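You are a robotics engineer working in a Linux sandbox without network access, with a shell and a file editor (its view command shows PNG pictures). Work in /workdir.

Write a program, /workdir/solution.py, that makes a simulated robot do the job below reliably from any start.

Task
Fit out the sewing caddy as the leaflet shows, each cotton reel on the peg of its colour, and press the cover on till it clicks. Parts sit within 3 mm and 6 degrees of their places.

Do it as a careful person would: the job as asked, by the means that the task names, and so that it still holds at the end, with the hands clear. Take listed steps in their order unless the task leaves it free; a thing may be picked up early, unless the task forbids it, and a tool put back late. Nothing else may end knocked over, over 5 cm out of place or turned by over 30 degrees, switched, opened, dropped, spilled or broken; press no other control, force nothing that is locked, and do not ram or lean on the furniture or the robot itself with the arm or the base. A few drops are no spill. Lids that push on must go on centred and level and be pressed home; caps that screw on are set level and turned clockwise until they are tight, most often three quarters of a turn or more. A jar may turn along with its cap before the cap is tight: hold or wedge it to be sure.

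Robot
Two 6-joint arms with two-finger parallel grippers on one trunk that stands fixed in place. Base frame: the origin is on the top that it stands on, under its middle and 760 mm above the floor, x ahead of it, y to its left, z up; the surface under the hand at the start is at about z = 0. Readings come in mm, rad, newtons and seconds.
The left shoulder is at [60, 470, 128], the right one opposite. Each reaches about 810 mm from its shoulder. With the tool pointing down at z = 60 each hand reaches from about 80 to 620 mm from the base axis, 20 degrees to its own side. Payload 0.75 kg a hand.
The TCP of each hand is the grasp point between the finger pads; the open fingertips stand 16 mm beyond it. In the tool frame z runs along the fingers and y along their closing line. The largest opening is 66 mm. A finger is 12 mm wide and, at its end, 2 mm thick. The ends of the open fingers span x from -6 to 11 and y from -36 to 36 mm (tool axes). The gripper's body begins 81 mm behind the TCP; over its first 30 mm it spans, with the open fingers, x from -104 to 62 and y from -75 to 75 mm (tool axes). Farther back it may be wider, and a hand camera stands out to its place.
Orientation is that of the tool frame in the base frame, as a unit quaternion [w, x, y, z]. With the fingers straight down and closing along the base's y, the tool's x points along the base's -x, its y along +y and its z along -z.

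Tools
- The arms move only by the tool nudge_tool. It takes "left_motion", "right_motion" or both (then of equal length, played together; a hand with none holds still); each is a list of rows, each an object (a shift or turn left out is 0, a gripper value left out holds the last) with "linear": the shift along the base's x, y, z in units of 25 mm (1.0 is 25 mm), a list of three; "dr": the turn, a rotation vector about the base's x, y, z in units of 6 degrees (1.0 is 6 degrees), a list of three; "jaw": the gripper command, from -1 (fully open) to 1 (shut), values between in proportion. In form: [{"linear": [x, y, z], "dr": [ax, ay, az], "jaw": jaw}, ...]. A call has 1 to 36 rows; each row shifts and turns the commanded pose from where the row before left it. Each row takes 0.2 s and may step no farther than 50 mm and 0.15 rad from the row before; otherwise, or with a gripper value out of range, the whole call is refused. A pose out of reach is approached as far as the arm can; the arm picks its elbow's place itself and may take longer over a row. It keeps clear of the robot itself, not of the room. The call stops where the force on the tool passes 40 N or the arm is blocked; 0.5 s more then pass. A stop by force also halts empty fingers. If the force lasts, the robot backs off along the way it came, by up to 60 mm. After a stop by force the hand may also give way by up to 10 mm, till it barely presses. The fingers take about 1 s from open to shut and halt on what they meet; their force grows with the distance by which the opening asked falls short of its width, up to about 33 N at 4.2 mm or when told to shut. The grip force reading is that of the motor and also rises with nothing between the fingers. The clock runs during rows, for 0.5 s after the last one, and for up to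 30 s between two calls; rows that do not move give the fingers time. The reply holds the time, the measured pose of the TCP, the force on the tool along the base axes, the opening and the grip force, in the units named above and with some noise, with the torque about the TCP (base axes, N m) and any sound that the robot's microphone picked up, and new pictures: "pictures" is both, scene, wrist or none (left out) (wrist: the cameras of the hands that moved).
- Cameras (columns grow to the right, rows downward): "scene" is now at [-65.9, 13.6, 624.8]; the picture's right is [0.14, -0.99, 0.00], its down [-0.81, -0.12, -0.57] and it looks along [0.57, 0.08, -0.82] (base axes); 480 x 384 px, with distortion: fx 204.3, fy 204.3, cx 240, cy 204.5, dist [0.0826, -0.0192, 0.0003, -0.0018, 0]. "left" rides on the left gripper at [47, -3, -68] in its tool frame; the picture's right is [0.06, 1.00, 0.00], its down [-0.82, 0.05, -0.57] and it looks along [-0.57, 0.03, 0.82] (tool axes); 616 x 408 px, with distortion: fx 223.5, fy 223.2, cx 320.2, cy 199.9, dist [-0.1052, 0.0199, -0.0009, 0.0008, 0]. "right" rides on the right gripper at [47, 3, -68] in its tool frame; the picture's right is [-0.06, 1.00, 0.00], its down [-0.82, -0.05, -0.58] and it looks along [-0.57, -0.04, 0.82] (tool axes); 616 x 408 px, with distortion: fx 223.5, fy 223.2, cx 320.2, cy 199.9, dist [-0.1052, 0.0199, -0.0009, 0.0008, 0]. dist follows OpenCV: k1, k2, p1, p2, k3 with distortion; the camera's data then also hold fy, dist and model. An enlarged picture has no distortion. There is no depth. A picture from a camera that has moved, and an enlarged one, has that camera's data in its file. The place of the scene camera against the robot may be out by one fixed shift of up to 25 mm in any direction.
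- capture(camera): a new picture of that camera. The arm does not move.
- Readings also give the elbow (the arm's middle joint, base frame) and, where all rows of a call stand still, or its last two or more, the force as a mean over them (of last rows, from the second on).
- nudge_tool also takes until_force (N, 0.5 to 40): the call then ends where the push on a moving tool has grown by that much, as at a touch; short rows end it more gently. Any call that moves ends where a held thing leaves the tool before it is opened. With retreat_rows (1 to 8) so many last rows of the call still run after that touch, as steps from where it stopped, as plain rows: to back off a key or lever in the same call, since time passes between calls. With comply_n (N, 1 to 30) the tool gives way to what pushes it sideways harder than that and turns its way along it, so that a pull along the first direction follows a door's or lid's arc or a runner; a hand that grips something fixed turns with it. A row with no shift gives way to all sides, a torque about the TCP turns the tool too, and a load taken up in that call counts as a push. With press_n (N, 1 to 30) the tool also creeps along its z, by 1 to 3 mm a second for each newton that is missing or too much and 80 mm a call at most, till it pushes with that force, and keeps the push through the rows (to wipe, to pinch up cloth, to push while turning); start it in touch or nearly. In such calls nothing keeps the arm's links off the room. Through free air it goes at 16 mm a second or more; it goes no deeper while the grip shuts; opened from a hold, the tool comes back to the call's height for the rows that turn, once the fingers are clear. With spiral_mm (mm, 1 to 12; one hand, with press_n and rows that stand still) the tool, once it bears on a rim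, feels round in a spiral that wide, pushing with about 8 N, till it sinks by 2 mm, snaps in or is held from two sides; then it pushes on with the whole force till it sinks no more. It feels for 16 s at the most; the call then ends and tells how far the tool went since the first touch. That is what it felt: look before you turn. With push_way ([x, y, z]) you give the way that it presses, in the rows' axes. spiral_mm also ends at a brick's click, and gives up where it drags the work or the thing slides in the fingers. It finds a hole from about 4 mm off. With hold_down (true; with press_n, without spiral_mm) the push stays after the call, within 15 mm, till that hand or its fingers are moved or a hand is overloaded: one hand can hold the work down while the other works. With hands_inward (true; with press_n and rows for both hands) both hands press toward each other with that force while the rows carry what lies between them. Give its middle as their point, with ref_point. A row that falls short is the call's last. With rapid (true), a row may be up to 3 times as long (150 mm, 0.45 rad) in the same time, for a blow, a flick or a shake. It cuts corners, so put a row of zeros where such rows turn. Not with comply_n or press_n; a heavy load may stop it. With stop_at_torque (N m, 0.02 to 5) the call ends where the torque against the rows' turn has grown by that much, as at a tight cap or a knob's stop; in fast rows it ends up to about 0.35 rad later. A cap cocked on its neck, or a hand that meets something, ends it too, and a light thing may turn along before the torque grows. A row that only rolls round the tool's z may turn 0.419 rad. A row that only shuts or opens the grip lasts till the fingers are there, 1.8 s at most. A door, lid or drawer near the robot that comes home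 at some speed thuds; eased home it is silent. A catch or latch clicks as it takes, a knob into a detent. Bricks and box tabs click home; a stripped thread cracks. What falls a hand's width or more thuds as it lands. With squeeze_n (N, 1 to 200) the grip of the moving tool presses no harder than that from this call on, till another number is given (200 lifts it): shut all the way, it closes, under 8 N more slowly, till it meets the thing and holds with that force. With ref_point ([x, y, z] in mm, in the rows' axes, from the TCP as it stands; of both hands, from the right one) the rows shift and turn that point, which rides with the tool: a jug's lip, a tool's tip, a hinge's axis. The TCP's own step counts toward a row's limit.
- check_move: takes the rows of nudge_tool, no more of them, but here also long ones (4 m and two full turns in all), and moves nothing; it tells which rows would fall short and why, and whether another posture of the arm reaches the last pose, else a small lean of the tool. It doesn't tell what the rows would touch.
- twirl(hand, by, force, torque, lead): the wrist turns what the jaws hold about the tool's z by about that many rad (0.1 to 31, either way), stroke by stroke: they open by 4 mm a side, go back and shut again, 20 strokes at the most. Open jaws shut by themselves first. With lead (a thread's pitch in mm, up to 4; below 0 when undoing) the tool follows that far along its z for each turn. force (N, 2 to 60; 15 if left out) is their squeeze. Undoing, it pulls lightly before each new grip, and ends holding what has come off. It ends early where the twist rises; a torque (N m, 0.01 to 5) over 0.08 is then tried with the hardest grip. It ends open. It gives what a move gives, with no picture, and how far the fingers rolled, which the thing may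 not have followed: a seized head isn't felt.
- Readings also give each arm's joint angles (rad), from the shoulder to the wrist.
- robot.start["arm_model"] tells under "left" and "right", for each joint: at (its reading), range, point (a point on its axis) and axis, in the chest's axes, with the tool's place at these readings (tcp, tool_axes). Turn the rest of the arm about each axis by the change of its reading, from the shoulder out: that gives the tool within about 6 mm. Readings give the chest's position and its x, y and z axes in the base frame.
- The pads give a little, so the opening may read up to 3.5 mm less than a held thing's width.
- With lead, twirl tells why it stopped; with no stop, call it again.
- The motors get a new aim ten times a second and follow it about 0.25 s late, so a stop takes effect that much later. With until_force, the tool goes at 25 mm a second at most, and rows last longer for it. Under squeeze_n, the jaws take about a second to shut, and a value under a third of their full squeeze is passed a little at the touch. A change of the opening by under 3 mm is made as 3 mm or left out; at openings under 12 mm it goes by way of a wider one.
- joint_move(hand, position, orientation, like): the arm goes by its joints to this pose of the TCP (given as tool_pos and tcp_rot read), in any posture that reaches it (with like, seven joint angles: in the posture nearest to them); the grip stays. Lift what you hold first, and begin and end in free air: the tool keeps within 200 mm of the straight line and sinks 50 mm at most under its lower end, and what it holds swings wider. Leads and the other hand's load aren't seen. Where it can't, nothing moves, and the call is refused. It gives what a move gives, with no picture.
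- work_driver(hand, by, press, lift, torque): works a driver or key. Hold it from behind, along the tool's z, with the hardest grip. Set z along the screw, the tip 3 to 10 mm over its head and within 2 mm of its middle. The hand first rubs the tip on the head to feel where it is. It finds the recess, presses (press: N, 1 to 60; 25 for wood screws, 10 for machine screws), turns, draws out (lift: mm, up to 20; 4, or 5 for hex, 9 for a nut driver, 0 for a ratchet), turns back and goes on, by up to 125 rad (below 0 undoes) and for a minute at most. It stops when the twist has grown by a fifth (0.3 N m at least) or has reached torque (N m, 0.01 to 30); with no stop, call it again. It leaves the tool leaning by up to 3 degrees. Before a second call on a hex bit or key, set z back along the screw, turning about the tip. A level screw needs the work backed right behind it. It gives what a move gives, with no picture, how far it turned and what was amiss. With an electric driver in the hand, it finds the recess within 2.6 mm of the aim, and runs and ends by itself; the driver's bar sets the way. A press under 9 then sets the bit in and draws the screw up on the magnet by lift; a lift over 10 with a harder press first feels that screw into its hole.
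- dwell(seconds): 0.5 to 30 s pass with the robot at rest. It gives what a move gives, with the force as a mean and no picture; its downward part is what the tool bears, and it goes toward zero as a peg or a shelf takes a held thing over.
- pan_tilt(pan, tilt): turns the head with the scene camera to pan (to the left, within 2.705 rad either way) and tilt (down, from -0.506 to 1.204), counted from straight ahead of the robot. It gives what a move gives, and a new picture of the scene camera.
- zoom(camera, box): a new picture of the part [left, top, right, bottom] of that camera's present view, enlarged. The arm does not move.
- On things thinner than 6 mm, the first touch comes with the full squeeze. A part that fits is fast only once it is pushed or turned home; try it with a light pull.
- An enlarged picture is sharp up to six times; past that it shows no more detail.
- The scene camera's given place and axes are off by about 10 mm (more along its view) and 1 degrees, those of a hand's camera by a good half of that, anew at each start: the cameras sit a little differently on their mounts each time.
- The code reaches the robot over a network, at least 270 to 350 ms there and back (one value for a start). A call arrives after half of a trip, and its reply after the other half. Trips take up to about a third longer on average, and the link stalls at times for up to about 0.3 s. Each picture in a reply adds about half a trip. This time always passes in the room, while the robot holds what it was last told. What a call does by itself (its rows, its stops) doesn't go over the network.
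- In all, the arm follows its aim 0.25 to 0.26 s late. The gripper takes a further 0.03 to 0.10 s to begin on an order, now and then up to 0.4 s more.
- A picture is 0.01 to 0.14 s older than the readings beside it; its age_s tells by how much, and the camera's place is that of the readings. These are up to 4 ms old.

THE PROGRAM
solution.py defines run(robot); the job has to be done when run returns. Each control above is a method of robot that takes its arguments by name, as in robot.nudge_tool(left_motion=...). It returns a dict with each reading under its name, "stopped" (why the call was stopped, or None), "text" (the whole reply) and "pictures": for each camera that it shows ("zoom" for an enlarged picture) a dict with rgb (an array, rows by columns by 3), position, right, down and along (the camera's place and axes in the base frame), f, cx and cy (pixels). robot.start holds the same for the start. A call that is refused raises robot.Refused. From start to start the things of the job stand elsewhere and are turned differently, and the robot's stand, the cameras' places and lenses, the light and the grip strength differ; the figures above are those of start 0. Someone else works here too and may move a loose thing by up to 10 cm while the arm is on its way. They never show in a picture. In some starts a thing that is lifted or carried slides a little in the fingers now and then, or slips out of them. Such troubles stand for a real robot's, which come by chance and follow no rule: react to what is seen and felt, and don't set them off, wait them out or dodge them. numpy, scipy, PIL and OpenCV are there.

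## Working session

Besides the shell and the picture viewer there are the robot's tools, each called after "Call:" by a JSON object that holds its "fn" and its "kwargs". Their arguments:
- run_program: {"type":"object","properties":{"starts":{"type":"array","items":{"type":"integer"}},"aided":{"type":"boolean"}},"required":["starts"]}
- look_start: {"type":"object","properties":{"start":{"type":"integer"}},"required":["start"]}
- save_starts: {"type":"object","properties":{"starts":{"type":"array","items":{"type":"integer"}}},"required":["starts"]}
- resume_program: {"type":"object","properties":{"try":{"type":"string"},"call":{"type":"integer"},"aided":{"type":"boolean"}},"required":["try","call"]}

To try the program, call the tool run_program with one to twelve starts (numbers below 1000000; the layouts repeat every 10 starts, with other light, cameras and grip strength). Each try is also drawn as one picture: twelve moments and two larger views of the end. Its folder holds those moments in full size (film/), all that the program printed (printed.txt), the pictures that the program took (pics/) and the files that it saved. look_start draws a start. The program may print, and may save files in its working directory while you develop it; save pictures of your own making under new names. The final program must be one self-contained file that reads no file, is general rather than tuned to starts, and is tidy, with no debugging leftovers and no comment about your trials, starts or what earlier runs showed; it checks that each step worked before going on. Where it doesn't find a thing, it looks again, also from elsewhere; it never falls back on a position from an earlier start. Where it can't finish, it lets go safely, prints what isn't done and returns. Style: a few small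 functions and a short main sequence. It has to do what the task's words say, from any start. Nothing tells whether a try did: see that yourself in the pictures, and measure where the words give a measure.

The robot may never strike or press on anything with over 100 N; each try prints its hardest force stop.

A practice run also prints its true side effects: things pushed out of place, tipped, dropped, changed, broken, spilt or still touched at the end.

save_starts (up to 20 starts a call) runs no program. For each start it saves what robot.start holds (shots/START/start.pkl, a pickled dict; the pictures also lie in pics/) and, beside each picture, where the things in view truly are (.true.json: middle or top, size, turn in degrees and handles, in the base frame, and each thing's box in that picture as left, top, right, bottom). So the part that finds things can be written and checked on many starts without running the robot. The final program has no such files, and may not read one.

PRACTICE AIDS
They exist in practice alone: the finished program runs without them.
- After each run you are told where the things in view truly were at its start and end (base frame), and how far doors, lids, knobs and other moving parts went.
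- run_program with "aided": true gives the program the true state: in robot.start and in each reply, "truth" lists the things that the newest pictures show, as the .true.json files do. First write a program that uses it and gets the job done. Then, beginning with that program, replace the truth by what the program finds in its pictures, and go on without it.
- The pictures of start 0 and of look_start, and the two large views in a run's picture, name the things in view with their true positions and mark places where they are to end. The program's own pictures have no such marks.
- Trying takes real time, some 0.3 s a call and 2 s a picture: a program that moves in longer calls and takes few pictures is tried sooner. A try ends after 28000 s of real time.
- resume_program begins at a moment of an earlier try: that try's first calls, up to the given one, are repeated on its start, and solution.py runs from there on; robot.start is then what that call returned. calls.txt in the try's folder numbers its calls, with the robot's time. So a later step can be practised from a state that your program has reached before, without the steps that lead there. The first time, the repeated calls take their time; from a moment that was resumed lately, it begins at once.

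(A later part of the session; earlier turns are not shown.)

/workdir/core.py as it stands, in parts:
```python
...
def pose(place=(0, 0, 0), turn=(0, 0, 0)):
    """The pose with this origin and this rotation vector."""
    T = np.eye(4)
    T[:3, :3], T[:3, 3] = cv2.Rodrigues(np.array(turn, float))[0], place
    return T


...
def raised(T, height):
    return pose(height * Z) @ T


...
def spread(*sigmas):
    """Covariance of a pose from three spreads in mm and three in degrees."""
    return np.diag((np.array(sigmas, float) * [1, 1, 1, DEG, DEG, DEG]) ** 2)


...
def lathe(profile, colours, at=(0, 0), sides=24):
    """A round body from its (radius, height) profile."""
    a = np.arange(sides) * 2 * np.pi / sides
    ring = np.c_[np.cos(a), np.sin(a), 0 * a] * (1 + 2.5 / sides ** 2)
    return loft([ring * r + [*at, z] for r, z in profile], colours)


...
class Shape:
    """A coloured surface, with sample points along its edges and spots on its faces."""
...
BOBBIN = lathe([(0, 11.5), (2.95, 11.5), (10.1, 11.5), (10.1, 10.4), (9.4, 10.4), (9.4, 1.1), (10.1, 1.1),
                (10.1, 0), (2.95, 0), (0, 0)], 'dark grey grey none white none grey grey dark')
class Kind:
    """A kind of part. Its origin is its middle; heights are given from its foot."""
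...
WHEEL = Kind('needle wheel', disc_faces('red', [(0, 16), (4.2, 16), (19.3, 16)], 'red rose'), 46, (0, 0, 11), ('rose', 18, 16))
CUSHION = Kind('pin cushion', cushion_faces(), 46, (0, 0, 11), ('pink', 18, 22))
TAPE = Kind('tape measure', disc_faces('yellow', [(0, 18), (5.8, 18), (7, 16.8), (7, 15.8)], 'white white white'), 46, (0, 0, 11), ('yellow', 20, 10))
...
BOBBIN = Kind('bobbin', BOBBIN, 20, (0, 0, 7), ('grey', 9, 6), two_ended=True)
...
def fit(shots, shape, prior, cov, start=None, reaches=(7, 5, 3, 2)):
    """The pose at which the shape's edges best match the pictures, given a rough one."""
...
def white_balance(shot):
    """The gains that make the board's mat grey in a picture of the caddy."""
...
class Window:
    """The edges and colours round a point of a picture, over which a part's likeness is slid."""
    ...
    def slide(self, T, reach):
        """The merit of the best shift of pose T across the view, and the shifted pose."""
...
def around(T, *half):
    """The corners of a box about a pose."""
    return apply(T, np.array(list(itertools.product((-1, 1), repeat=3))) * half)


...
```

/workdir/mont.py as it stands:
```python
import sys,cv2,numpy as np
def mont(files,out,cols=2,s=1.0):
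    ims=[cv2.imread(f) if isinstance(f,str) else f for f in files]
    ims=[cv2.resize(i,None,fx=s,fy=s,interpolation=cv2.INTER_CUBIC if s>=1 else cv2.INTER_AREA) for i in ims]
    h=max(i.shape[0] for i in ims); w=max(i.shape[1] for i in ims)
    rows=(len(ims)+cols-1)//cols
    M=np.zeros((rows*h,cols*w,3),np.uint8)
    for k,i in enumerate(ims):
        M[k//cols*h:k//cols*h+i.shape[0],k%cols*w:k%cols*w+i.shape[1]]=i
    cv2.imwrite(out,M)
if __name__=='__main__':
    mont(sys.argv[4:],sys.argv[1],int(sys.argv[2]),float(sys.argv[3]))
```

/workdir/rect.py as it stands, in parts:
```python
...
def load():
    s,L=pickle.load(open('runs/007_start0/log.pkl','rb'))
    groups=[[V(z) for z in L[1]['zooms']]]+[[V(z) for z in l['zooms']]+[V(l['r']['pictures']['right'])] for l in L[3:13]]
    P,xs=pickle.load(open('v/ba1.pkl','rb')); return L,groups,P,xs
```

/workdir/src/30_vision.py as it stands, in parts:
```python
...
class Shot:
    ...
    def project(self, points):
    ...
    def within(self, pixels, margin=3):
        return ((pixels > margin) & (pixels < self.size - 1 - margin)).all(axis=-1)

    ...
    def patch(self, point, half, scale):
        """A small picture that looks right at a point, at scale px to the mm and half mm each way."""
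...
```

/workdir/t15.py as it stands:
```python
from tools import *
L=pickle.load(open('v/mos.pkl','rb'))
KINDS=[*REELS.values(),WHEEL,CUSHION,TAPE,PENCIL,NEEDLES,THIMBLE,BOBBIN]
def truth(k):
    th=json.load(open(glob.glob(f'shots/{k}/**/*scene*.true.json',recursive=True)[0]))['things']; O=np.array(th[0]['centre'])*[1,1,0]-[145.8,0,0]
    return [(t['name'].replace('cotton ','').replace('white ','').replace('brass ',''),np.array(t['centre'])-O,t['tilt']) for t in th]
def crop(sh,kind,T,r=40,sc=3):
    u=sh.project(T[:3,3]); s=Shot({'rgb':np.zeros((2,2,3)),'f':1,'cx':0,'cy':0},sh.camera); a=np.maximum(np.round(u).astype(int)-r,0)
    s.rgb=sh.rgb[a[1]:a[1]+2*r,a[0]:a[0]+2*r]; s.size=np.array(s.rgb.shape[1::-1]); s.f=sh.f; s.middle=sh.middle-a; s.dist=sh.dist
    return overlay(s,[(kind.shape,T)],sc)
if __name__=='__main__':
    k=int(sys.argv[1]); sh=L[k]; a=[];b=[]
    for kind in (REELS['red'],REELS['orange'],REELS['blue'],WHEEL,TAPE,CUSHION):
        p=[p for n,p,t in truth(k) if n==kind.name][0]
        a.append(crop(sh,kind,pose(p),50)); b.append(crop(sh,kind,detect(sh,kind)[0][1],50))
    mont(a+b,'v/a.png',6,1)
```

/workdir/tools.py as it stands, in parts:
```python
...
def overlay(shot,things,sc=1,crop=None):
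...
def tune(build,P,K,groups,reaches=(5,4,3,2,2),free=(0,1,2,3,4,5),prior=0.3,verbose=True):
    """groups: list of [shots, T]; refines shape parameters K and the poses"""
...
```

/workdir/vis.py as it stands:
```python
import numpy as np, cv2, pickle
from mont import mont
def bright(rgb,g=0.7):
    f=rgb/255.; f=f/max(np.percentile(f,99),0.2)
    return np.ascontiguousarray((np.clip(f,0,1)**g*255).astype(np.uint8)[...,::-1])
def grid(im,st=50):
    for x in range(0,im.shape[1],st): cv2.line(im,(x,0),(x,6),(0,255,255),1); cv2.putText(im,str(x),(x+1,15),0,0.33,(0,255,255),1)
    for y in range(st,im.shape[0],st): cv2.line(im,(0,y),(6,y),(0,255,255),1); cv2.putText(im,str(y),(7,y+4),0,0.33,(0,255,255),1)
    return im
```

View /workdir/v/a.png

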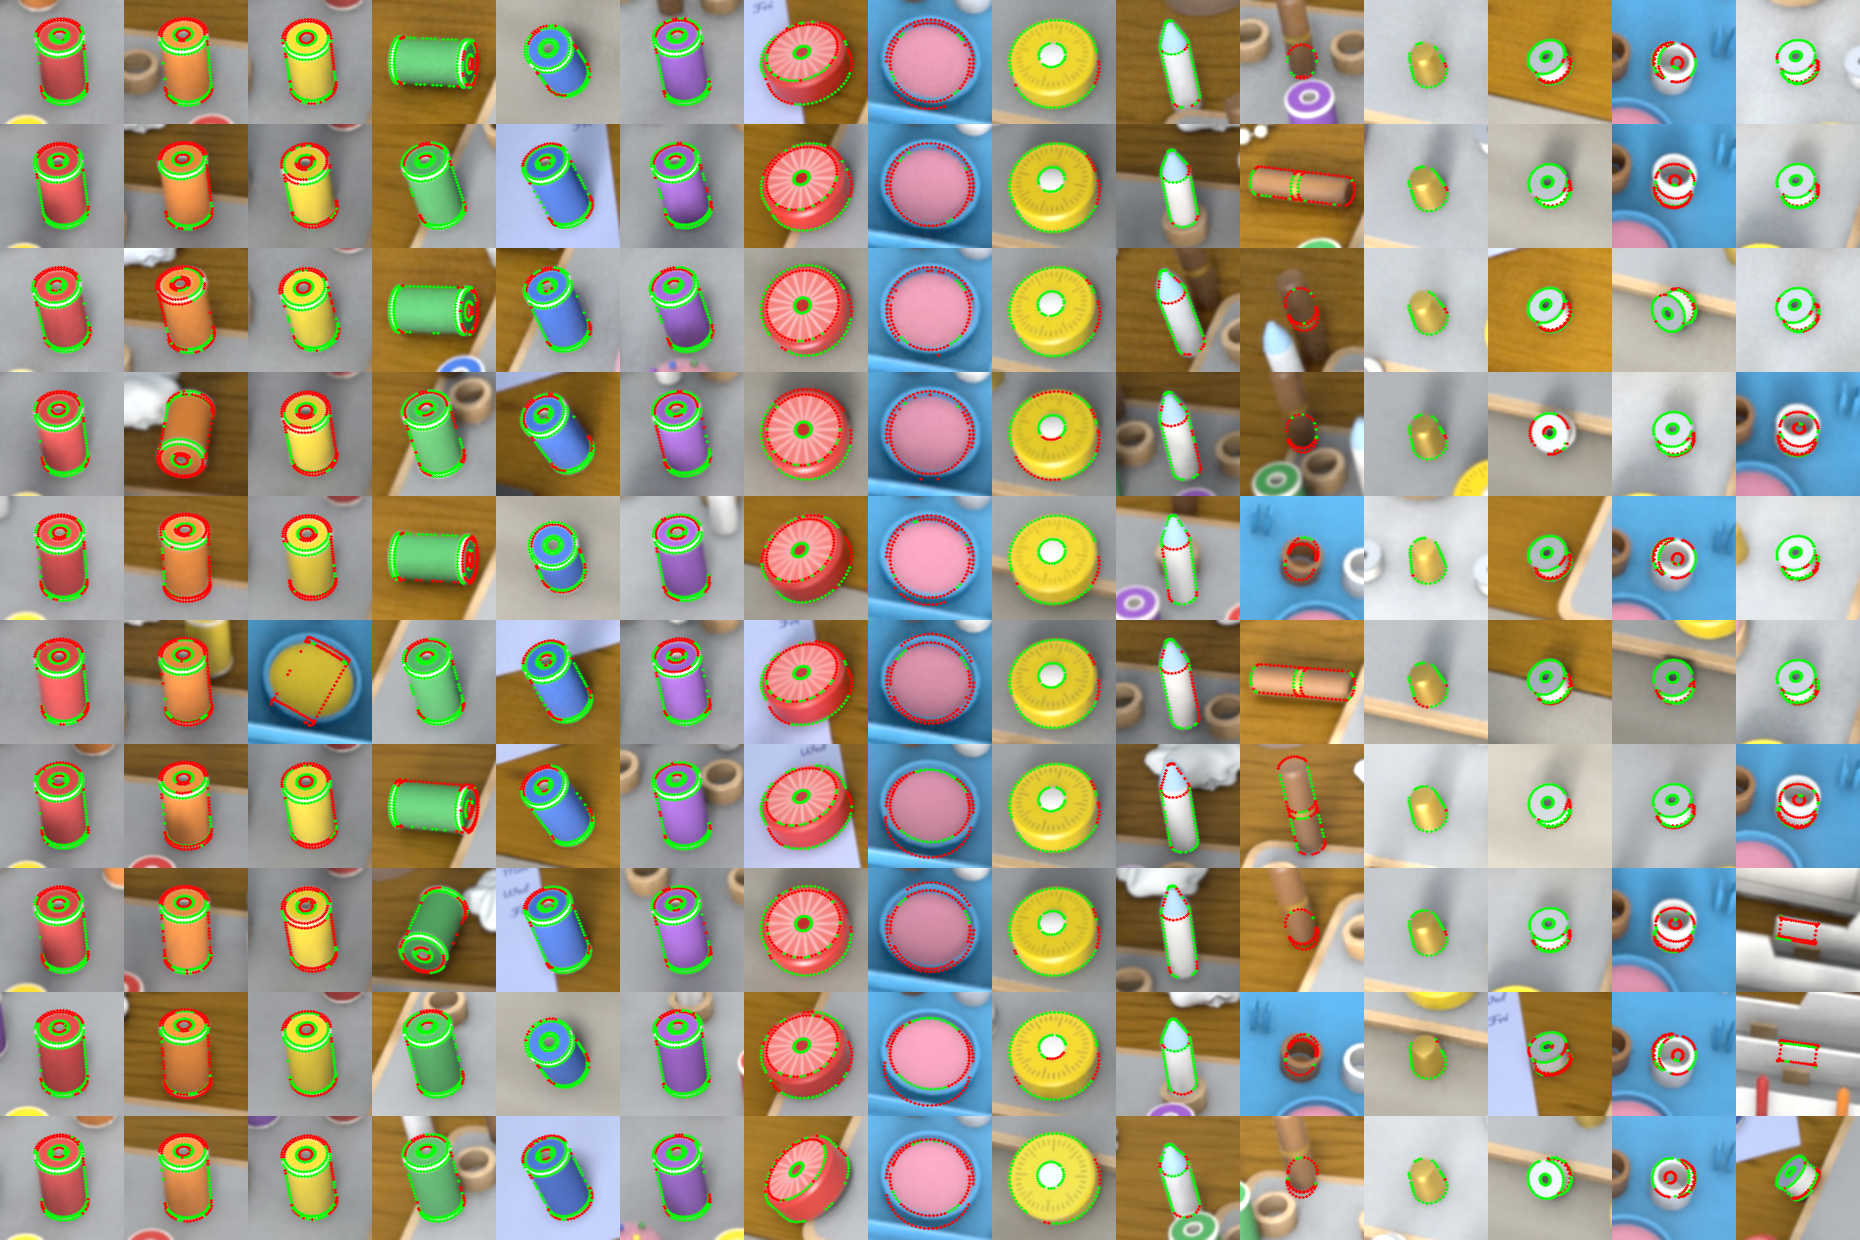

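```bash
cd /workdir && cat t9.py | head -40; python - <<'EOF'
from tools import *
S=pickle.load(open('runs/010_start0/log.pkl','rb'))
for k,v in S.items(): print(k,type(v),len(v) if hasattr(v,'__len__') else '')
EOF
```

```text
from tools import *
S=pickle.load(open('runs/010_start0/log.pkl','rb')); shots=[sh for i,p,sh in S['parts']]
O=np.array([312.2,15,0])
def reel(c): return lambda P: Shape(lathe([(0,P['h']-6),(P['b'],P['h']-6),(P['b'],P['h']),(P['l0'],P['h']),(P['l1'],P['h']),(P['r'],P['h']),(P['r'],P['h']-P['f']),(P['t'],P['h']-P['f']),(P['t'],P['f']),(P['r'],P['f']),(P['r'],0),(0,0)],f'none none white {c} white white none {c} white white none'),3)
def disc(c): return lambda P: Shape(lathe([(0,P['h']),(P['r']-P['c'],P['h']),(P['r'],P['h']-P['c']),(P['r'],0),(0,0)],f'{c} {c} {c} {c}',sides=32),3)
def cushion(P): return Shape(lathe([(P['d']*np.sin(a),P['b']+(P['h']-P['b'])*np.cos(a)) for a in np.linspace(0,np.pi/2,7)]+[(P['r'],P['b']),(P['r'],0),(0,0)],'pink '*6+'wood wood wood',sides=32),3)
def thimble(P): return Shape(lathe([(0,P['h']),(P['r0'],P['h']),(P['r1'],P['h']-P['c']),(P['r'],0),(0,0)],'brass '*4),3)
def bobbin(P): return Shape(lathe([(0,P['h']),(P['b'],P['h']),(P['r'],P['h']),(P['r'],P['h']-P['f']),(P['t'],P['h']-P['f']),(P['t'],P['f']),(P['r'],P['f']),(P['r'],0),(0,0)],'dark any any none none any any none'),3)
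def chalk(P): return Shape(lathe([(0,P['h']),(P['r0'],P['h']),(P['r'],P['c']),(P['r'],0),(0,0)],'sky sky white white'),3)
def case(P): return Shape(lathe([(0,P['h']),(P['r']-1.5,P['h']),(P['r'],P['h']-1.5),(P['r'],P['b1']),(P['r'],P['b0']),(P['r'],1),(P['r']-1,0),(0,0)],'brown brown brown brass brown brown brown'),3)
def tri(pairs):
    A=np.zeros((3,3));b=np.zeros(3)
    for k,u in pairs:
        sh=shots[k]; d=unit(sh.on_level(np.array([u])/.75,0)[0]-sh.eye); M=np.eye(3)-np.outer(d,d); A+=M; b+=M@sh.eye
    return np.linalg.solve(A,b)
print('case top',tri([(18,(167,800-616)),(19,(693-462,777-616)),(20,(1262-924,778-616)),(21,(216,1060-924))]))
print('chalk top',tri([(18,(350,883-616)),(19,(669-462,895-616))]),'foot',tri([(18,(338,805-616)),(19,(676-462,817-616))]))
ct=tri([(18,(167,800-616)),(19,(693-462,777-616)),(20,(1262-924,778-616)),(21,(216,1060-924))]); kt=tri([(18,(350,883-616)),(19,(669-462,895-616))])
jobs=[('red',reel('red'),dict(h=40,b=3.6,l0=5.2,l1=11.3,r=12.5,f=2.2,t=12),[(442,192,9.4)]),('purple',reel('purple'),dict(h=40,b=3.6,l0=5.2,l1=11.3,r=12.5,f=2.2,t=12),[(442,252,9.4)]),
('wheel',disc('red'),dict(h=16,r=23,c=1.5),[(391,382,0)]),('tape',disc('yellow'),dict(h=16,r=23,c=1.5),[(245,192,9.4)]),('cushion',cushion,dict(h=30,b=11,d=22,r=23),[(366,247,9.4)]),
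('thimble',thimble,dict(h=22,r0=4.5,r1=7.3,c=2.5,r=9),[(245,252,9.4)]),('bobbin',bobbin,dict(h=12,b=3,r=10,f=1,t=9),[(235,412,0),(306,228,9.4)]),
('chalk',chalk,dict(h=kt[2],r0=1.5,r=6.5,c=kt[2]-12),[(*(kt+O)[:2],0)]),('case',case,dict(h=ct[2]-9.4,r=7,b0=22,b1=25),[(*(ct+O)[:2],9.4)])]
ims=[]
for name,build,P,places in jobs:
    G=[]
    for p in places:
        T=pose(np.array(p)-O); use=[s for s in shots if s.within(s.project(around(raised(T,15),15,15,15))).all() and np.linalg.norm(s.eye-T[:3,3])<230]
        for s in use:
            G.append([[s],fit([s],build(P),T,spread(1.5,1.5,.3,.01,.01,.01),reaches=(12,8,5,3)).pose]); G[-1][1][2,3]=p[2]
        G0=G
    print(name,len(G)); K=[k for k in P if not (name=='bobbin' and k in 'ft')]
    tune(build,P,K,G,reaches=(8,5,4,3),free=(0,1),verbose=False,prior=1)
    print('   xy',np.array([g[1][:2,3]+O[:2] for g in G])[:8].round(1).tolist())
    for s,T in G[:2] if name!='purple' else []:
        u=s[0].project(apply(T,[0,0,P['h']/2])); ims.append(overlay(s[0],[(build(P),T)],1.3,(u[0]-100,u[1]-100,u[0]+100,u[1]+100)) if 0 else cv2.getRectSubPix(overlay(s[0],[(build(P),T)],1.3),(260,260),tuple(u*1.3)))
mont(ims,'v/a.png',6,1)
head <class 'core.Shot'> 
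scene <class 'list'> 3
parts <class 'list'> 22
```

```bash
cd /workdir && cat > t17.py <<'EOF'
from tools import *
S=pickle.load(open('runs/010_start0/log.pkl','rb')); shots=[sh for i,p,sh in S['parts']]
O=np.array([312.2,15,0]); ims=[]
for kind,p in ((CUSHION,(366,247,9.2+15.35)),(WHEEL,(391,382,8)),(TAPE,(245,192,18.2)),(BOBBIN,(306,228,15))):
    T=pose(np.array(p)-O); use=[s for s in shots if s.within(s.project(around(T,15,15,15))).all() and np.linalg.norm(s.eye-T[:3,3])<230]
    for s in use[:3]:
        s.blockers=[]; r=38 if kind is not BOBBIN else 19; s=s.patch(T[:3,3],r,190/r); f=fit([s],kind.shape,T,spread(2,2,.3,.01,.01,.01),reaches=(12,8,5,3)); ims.append(overlay(s,[(kind.shape,f.pose)]))
mont(ims,'v/a.png',4,1)
EOF
python t17.py
```

```text
(no output)
```

View /workdir/v/a.png

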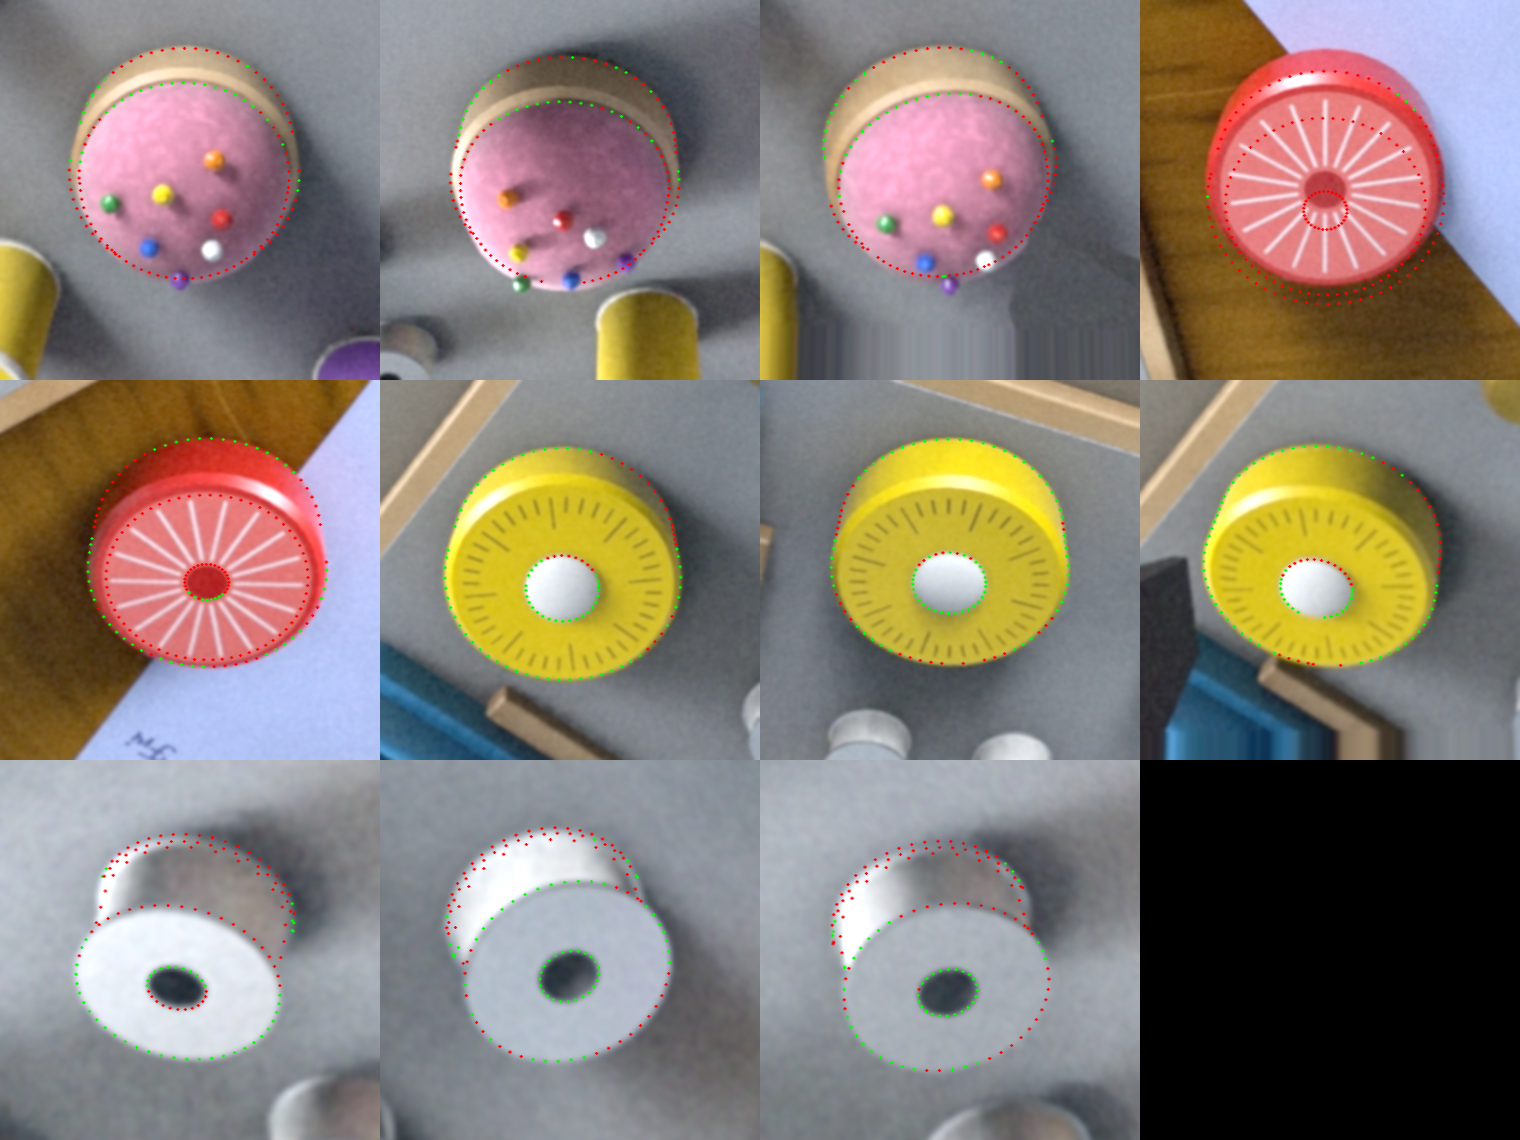

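```bash
cd /workdir && cat > t18.py <<'EOF'
from t15 import *
S=pickle.load(open('runs/010_start0/log.pkl','rb')); shots=[sh for i,p,sh in S['parts']]
O=np.array([312.2,15,0]); ims=[]
def cushion(P): return Shape(lathe([(P['d']*np.sin(a)**P['e'],P['b']+(P['h']-P['b'])*np.cos(a)) for a in np.linspace(0,np.pi/2,7)]+[(P['r']-1,P['b']),(P['r'],P['b']-1),(P['r'],1),(P['r']-1,0),(0,0)],'pink '*6+'wood '*5,sides=32),3)
P=dict(d=20.5,b=14.2,h=32,r=23,e=1.)
G=[]; T=pose(np.array((366,247,9.2))-O)
for s in shots:
    if s.within(s.project(around(raised(T,15),22,22,15))).all() and np.linalg.norm(s.eye-T[:3,3])<230: s.blockers=[]; G.append([[s.patch(T[:3,3]+15*Z,40,4)],T])
for k,sh in enumerate(L):
    sh.gains=np.ones(3); sh.rgb*=np.float32(white_balance(sh)); p=[p for n,p,t in truth(k) if n=='pin cushion'][0]; G.append([[sh.patch(p,40,3)],pose((*p[:2],9.2))])
for g in G: g[1]=fit(g[0],cushion(P),g[1],spread(1.5,1.5,.01,.01,.01,.01),reaches=(8,5,3)).pose
tune(cushion,P,list(P),G,reaches=(6,5,4,3),free=(0,1),prior=1)
mont([overlay(g[0][0],[(cushion(P),g[1])]) for g in G[:8]],'v/a.png',4,1)
EOF
python t18.py
```

```text
6 677 0.525; 5 683 0.501; 4 672 0.473; 3 620 0.390; 
 {'d': 20.41, 'b': 15.2, 'h': 33.35, 'r': 22.59, 'e': 1.03}
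```

View /workdir/v/a.png

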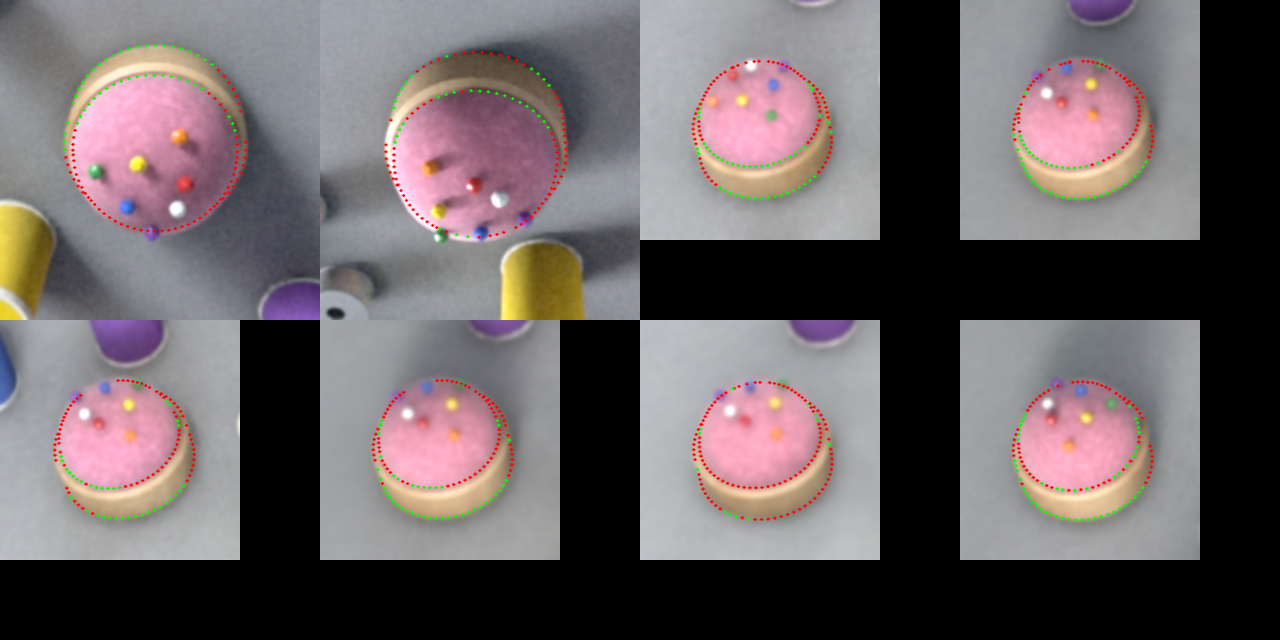

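```bash
cd /workdir && sed -i 's/sh.patch(p,40,3)/sh.patch(p,40,1.4)/; s/15\*Z,40,4)/15*Z,40,2.5)/; s/e=1\./e=.8/; s/prior=1)/prior=.3)/; s/v\/a.png.,4,1/v\/a.png'"'"',4,2/' t18.py && python t18.py
```

```text
6 1027 0.561; 5 938 0.453; 4 925 0.388; 3 859 0.369; 
 {'d': 19.88, 'b': 16.53, 'h': 25.0, 'r': 21.76, 'e': 0.06}
```

```bash
cd /workdir && cat > t18.py <<'EOF'
from t15 import *
from scipy.optimize import minimize
S=pickle.load(open('runs/010_start0/log.pkl','rb')); shots=[sh for i,p,sh in S['parts']]
O=np.array([312.2,15,0]); ims=[]
def cushion(d,b,h,e,r=23): return Kind('c',lathe([(d*np.sin(a)**e,b+(h-b)*np.cos(a)**e) for a in np.linspace(0,np.pi/2-1e-6,7)]+[(r-1,b),(r,b-1),(r,1),(r-1,0),(0,0)],'pink '*6+'wood '*5,sides=32),46,(0,0,0),('pink',18,22))
G=[]; T=pose(np.array((366,247,9.2))-O)
for s in shots:
    if s.within(s.project(around(raised(T,15),22,22,15))).all() and np.linalg.norm(s.eye-T[:3,3])<230: s.blockers=[]; G+=[(Window(s,CUSHION,T[:3,3]+15*Z,8),T)]*3
for k,sh in enumerate(L):
    sh.gains=np.ones(3); sh.rgb*=np.float32(white_balance(sh)); p=[p for n,p,t in truth(k) if n=='pin cushion'][0]; G.append((Window(sh,CUSHION,p,8),pose((*p[:2],9.2))))
res=[]
for P in itertools.product((20,20.7,21.4),(13.5,14.3,15.1),(30,31.5,33),(.75,.87,1)):
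    K=cushion(*P); m=[]
    for w,T in G: w.kind=K; m.append(w.slide(raised(T,K.half[2]),4)[0])
    res.append((np.mean(m),P,np.round(m[::3],2)))
for r in sorted(res,key=lambda r:-r[0])[:8]: print(r)
w=G[-1][0]; mont([np.uint8(np.clip(abs(w.maps[0]+1j*w.maps[1]),0,1)*255)[...,None].repeat(3,2)]+[np.uint8(m*255)[...,None].repeat(3,2) for m in w.maps[2:]],'v/a.png',3,2)
EOF
python t18.py
```

```text
(np.float32(0.44321188), (21.4, 14.3, 31.5, 0.87), array([0.52, 0.5 , 0.39, 0.41, 0.45, 0.39], dtype=float32))
(np.float32(0.4427116), (21.4, 13.5, 33, 0.87), array([0.54, 0.49, 0.38, 0.4 , 0.45, 0.36], dtype=float32))
(np.float32(0.44083956), (21.4, 14.3, 33, 1), array([0.54, 0.48, 0.39, 0.39, 0.44, 0.39], dtype=float32))
(np.float32(0.43390906), (21.4, 15.1, 33, 1), array([0.51, 0.49, 0.39, 0.39, 0.43, 0.36], dtype=float32))
(np.float32(0.42894924), (21.4, 14.3, 30, 0.87), array([0.47, 0.47, 0.42, 0.39, 0.42, 0.38], dtype=float32))
(np.float32(0.42806053), (21.4, 14.3, 30, 0.75), array([0.5 , 0.48, 0.4 , 0.39, 0.42, 0.37], dtype=float32))
(np.float32(0.42721832), (21.4, 13.5, 31.5, 0.87), array([0.47, 0.48, 0.38, 0.4 , 0.46, 0.37], dtype=float32))
(np.float32(0.42672214), (21.4, 15.1, 31.5, 0.87), array([0.48, 0.49, 0.38, 0.38, 0.42, 0.36], dtype=float32))
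```

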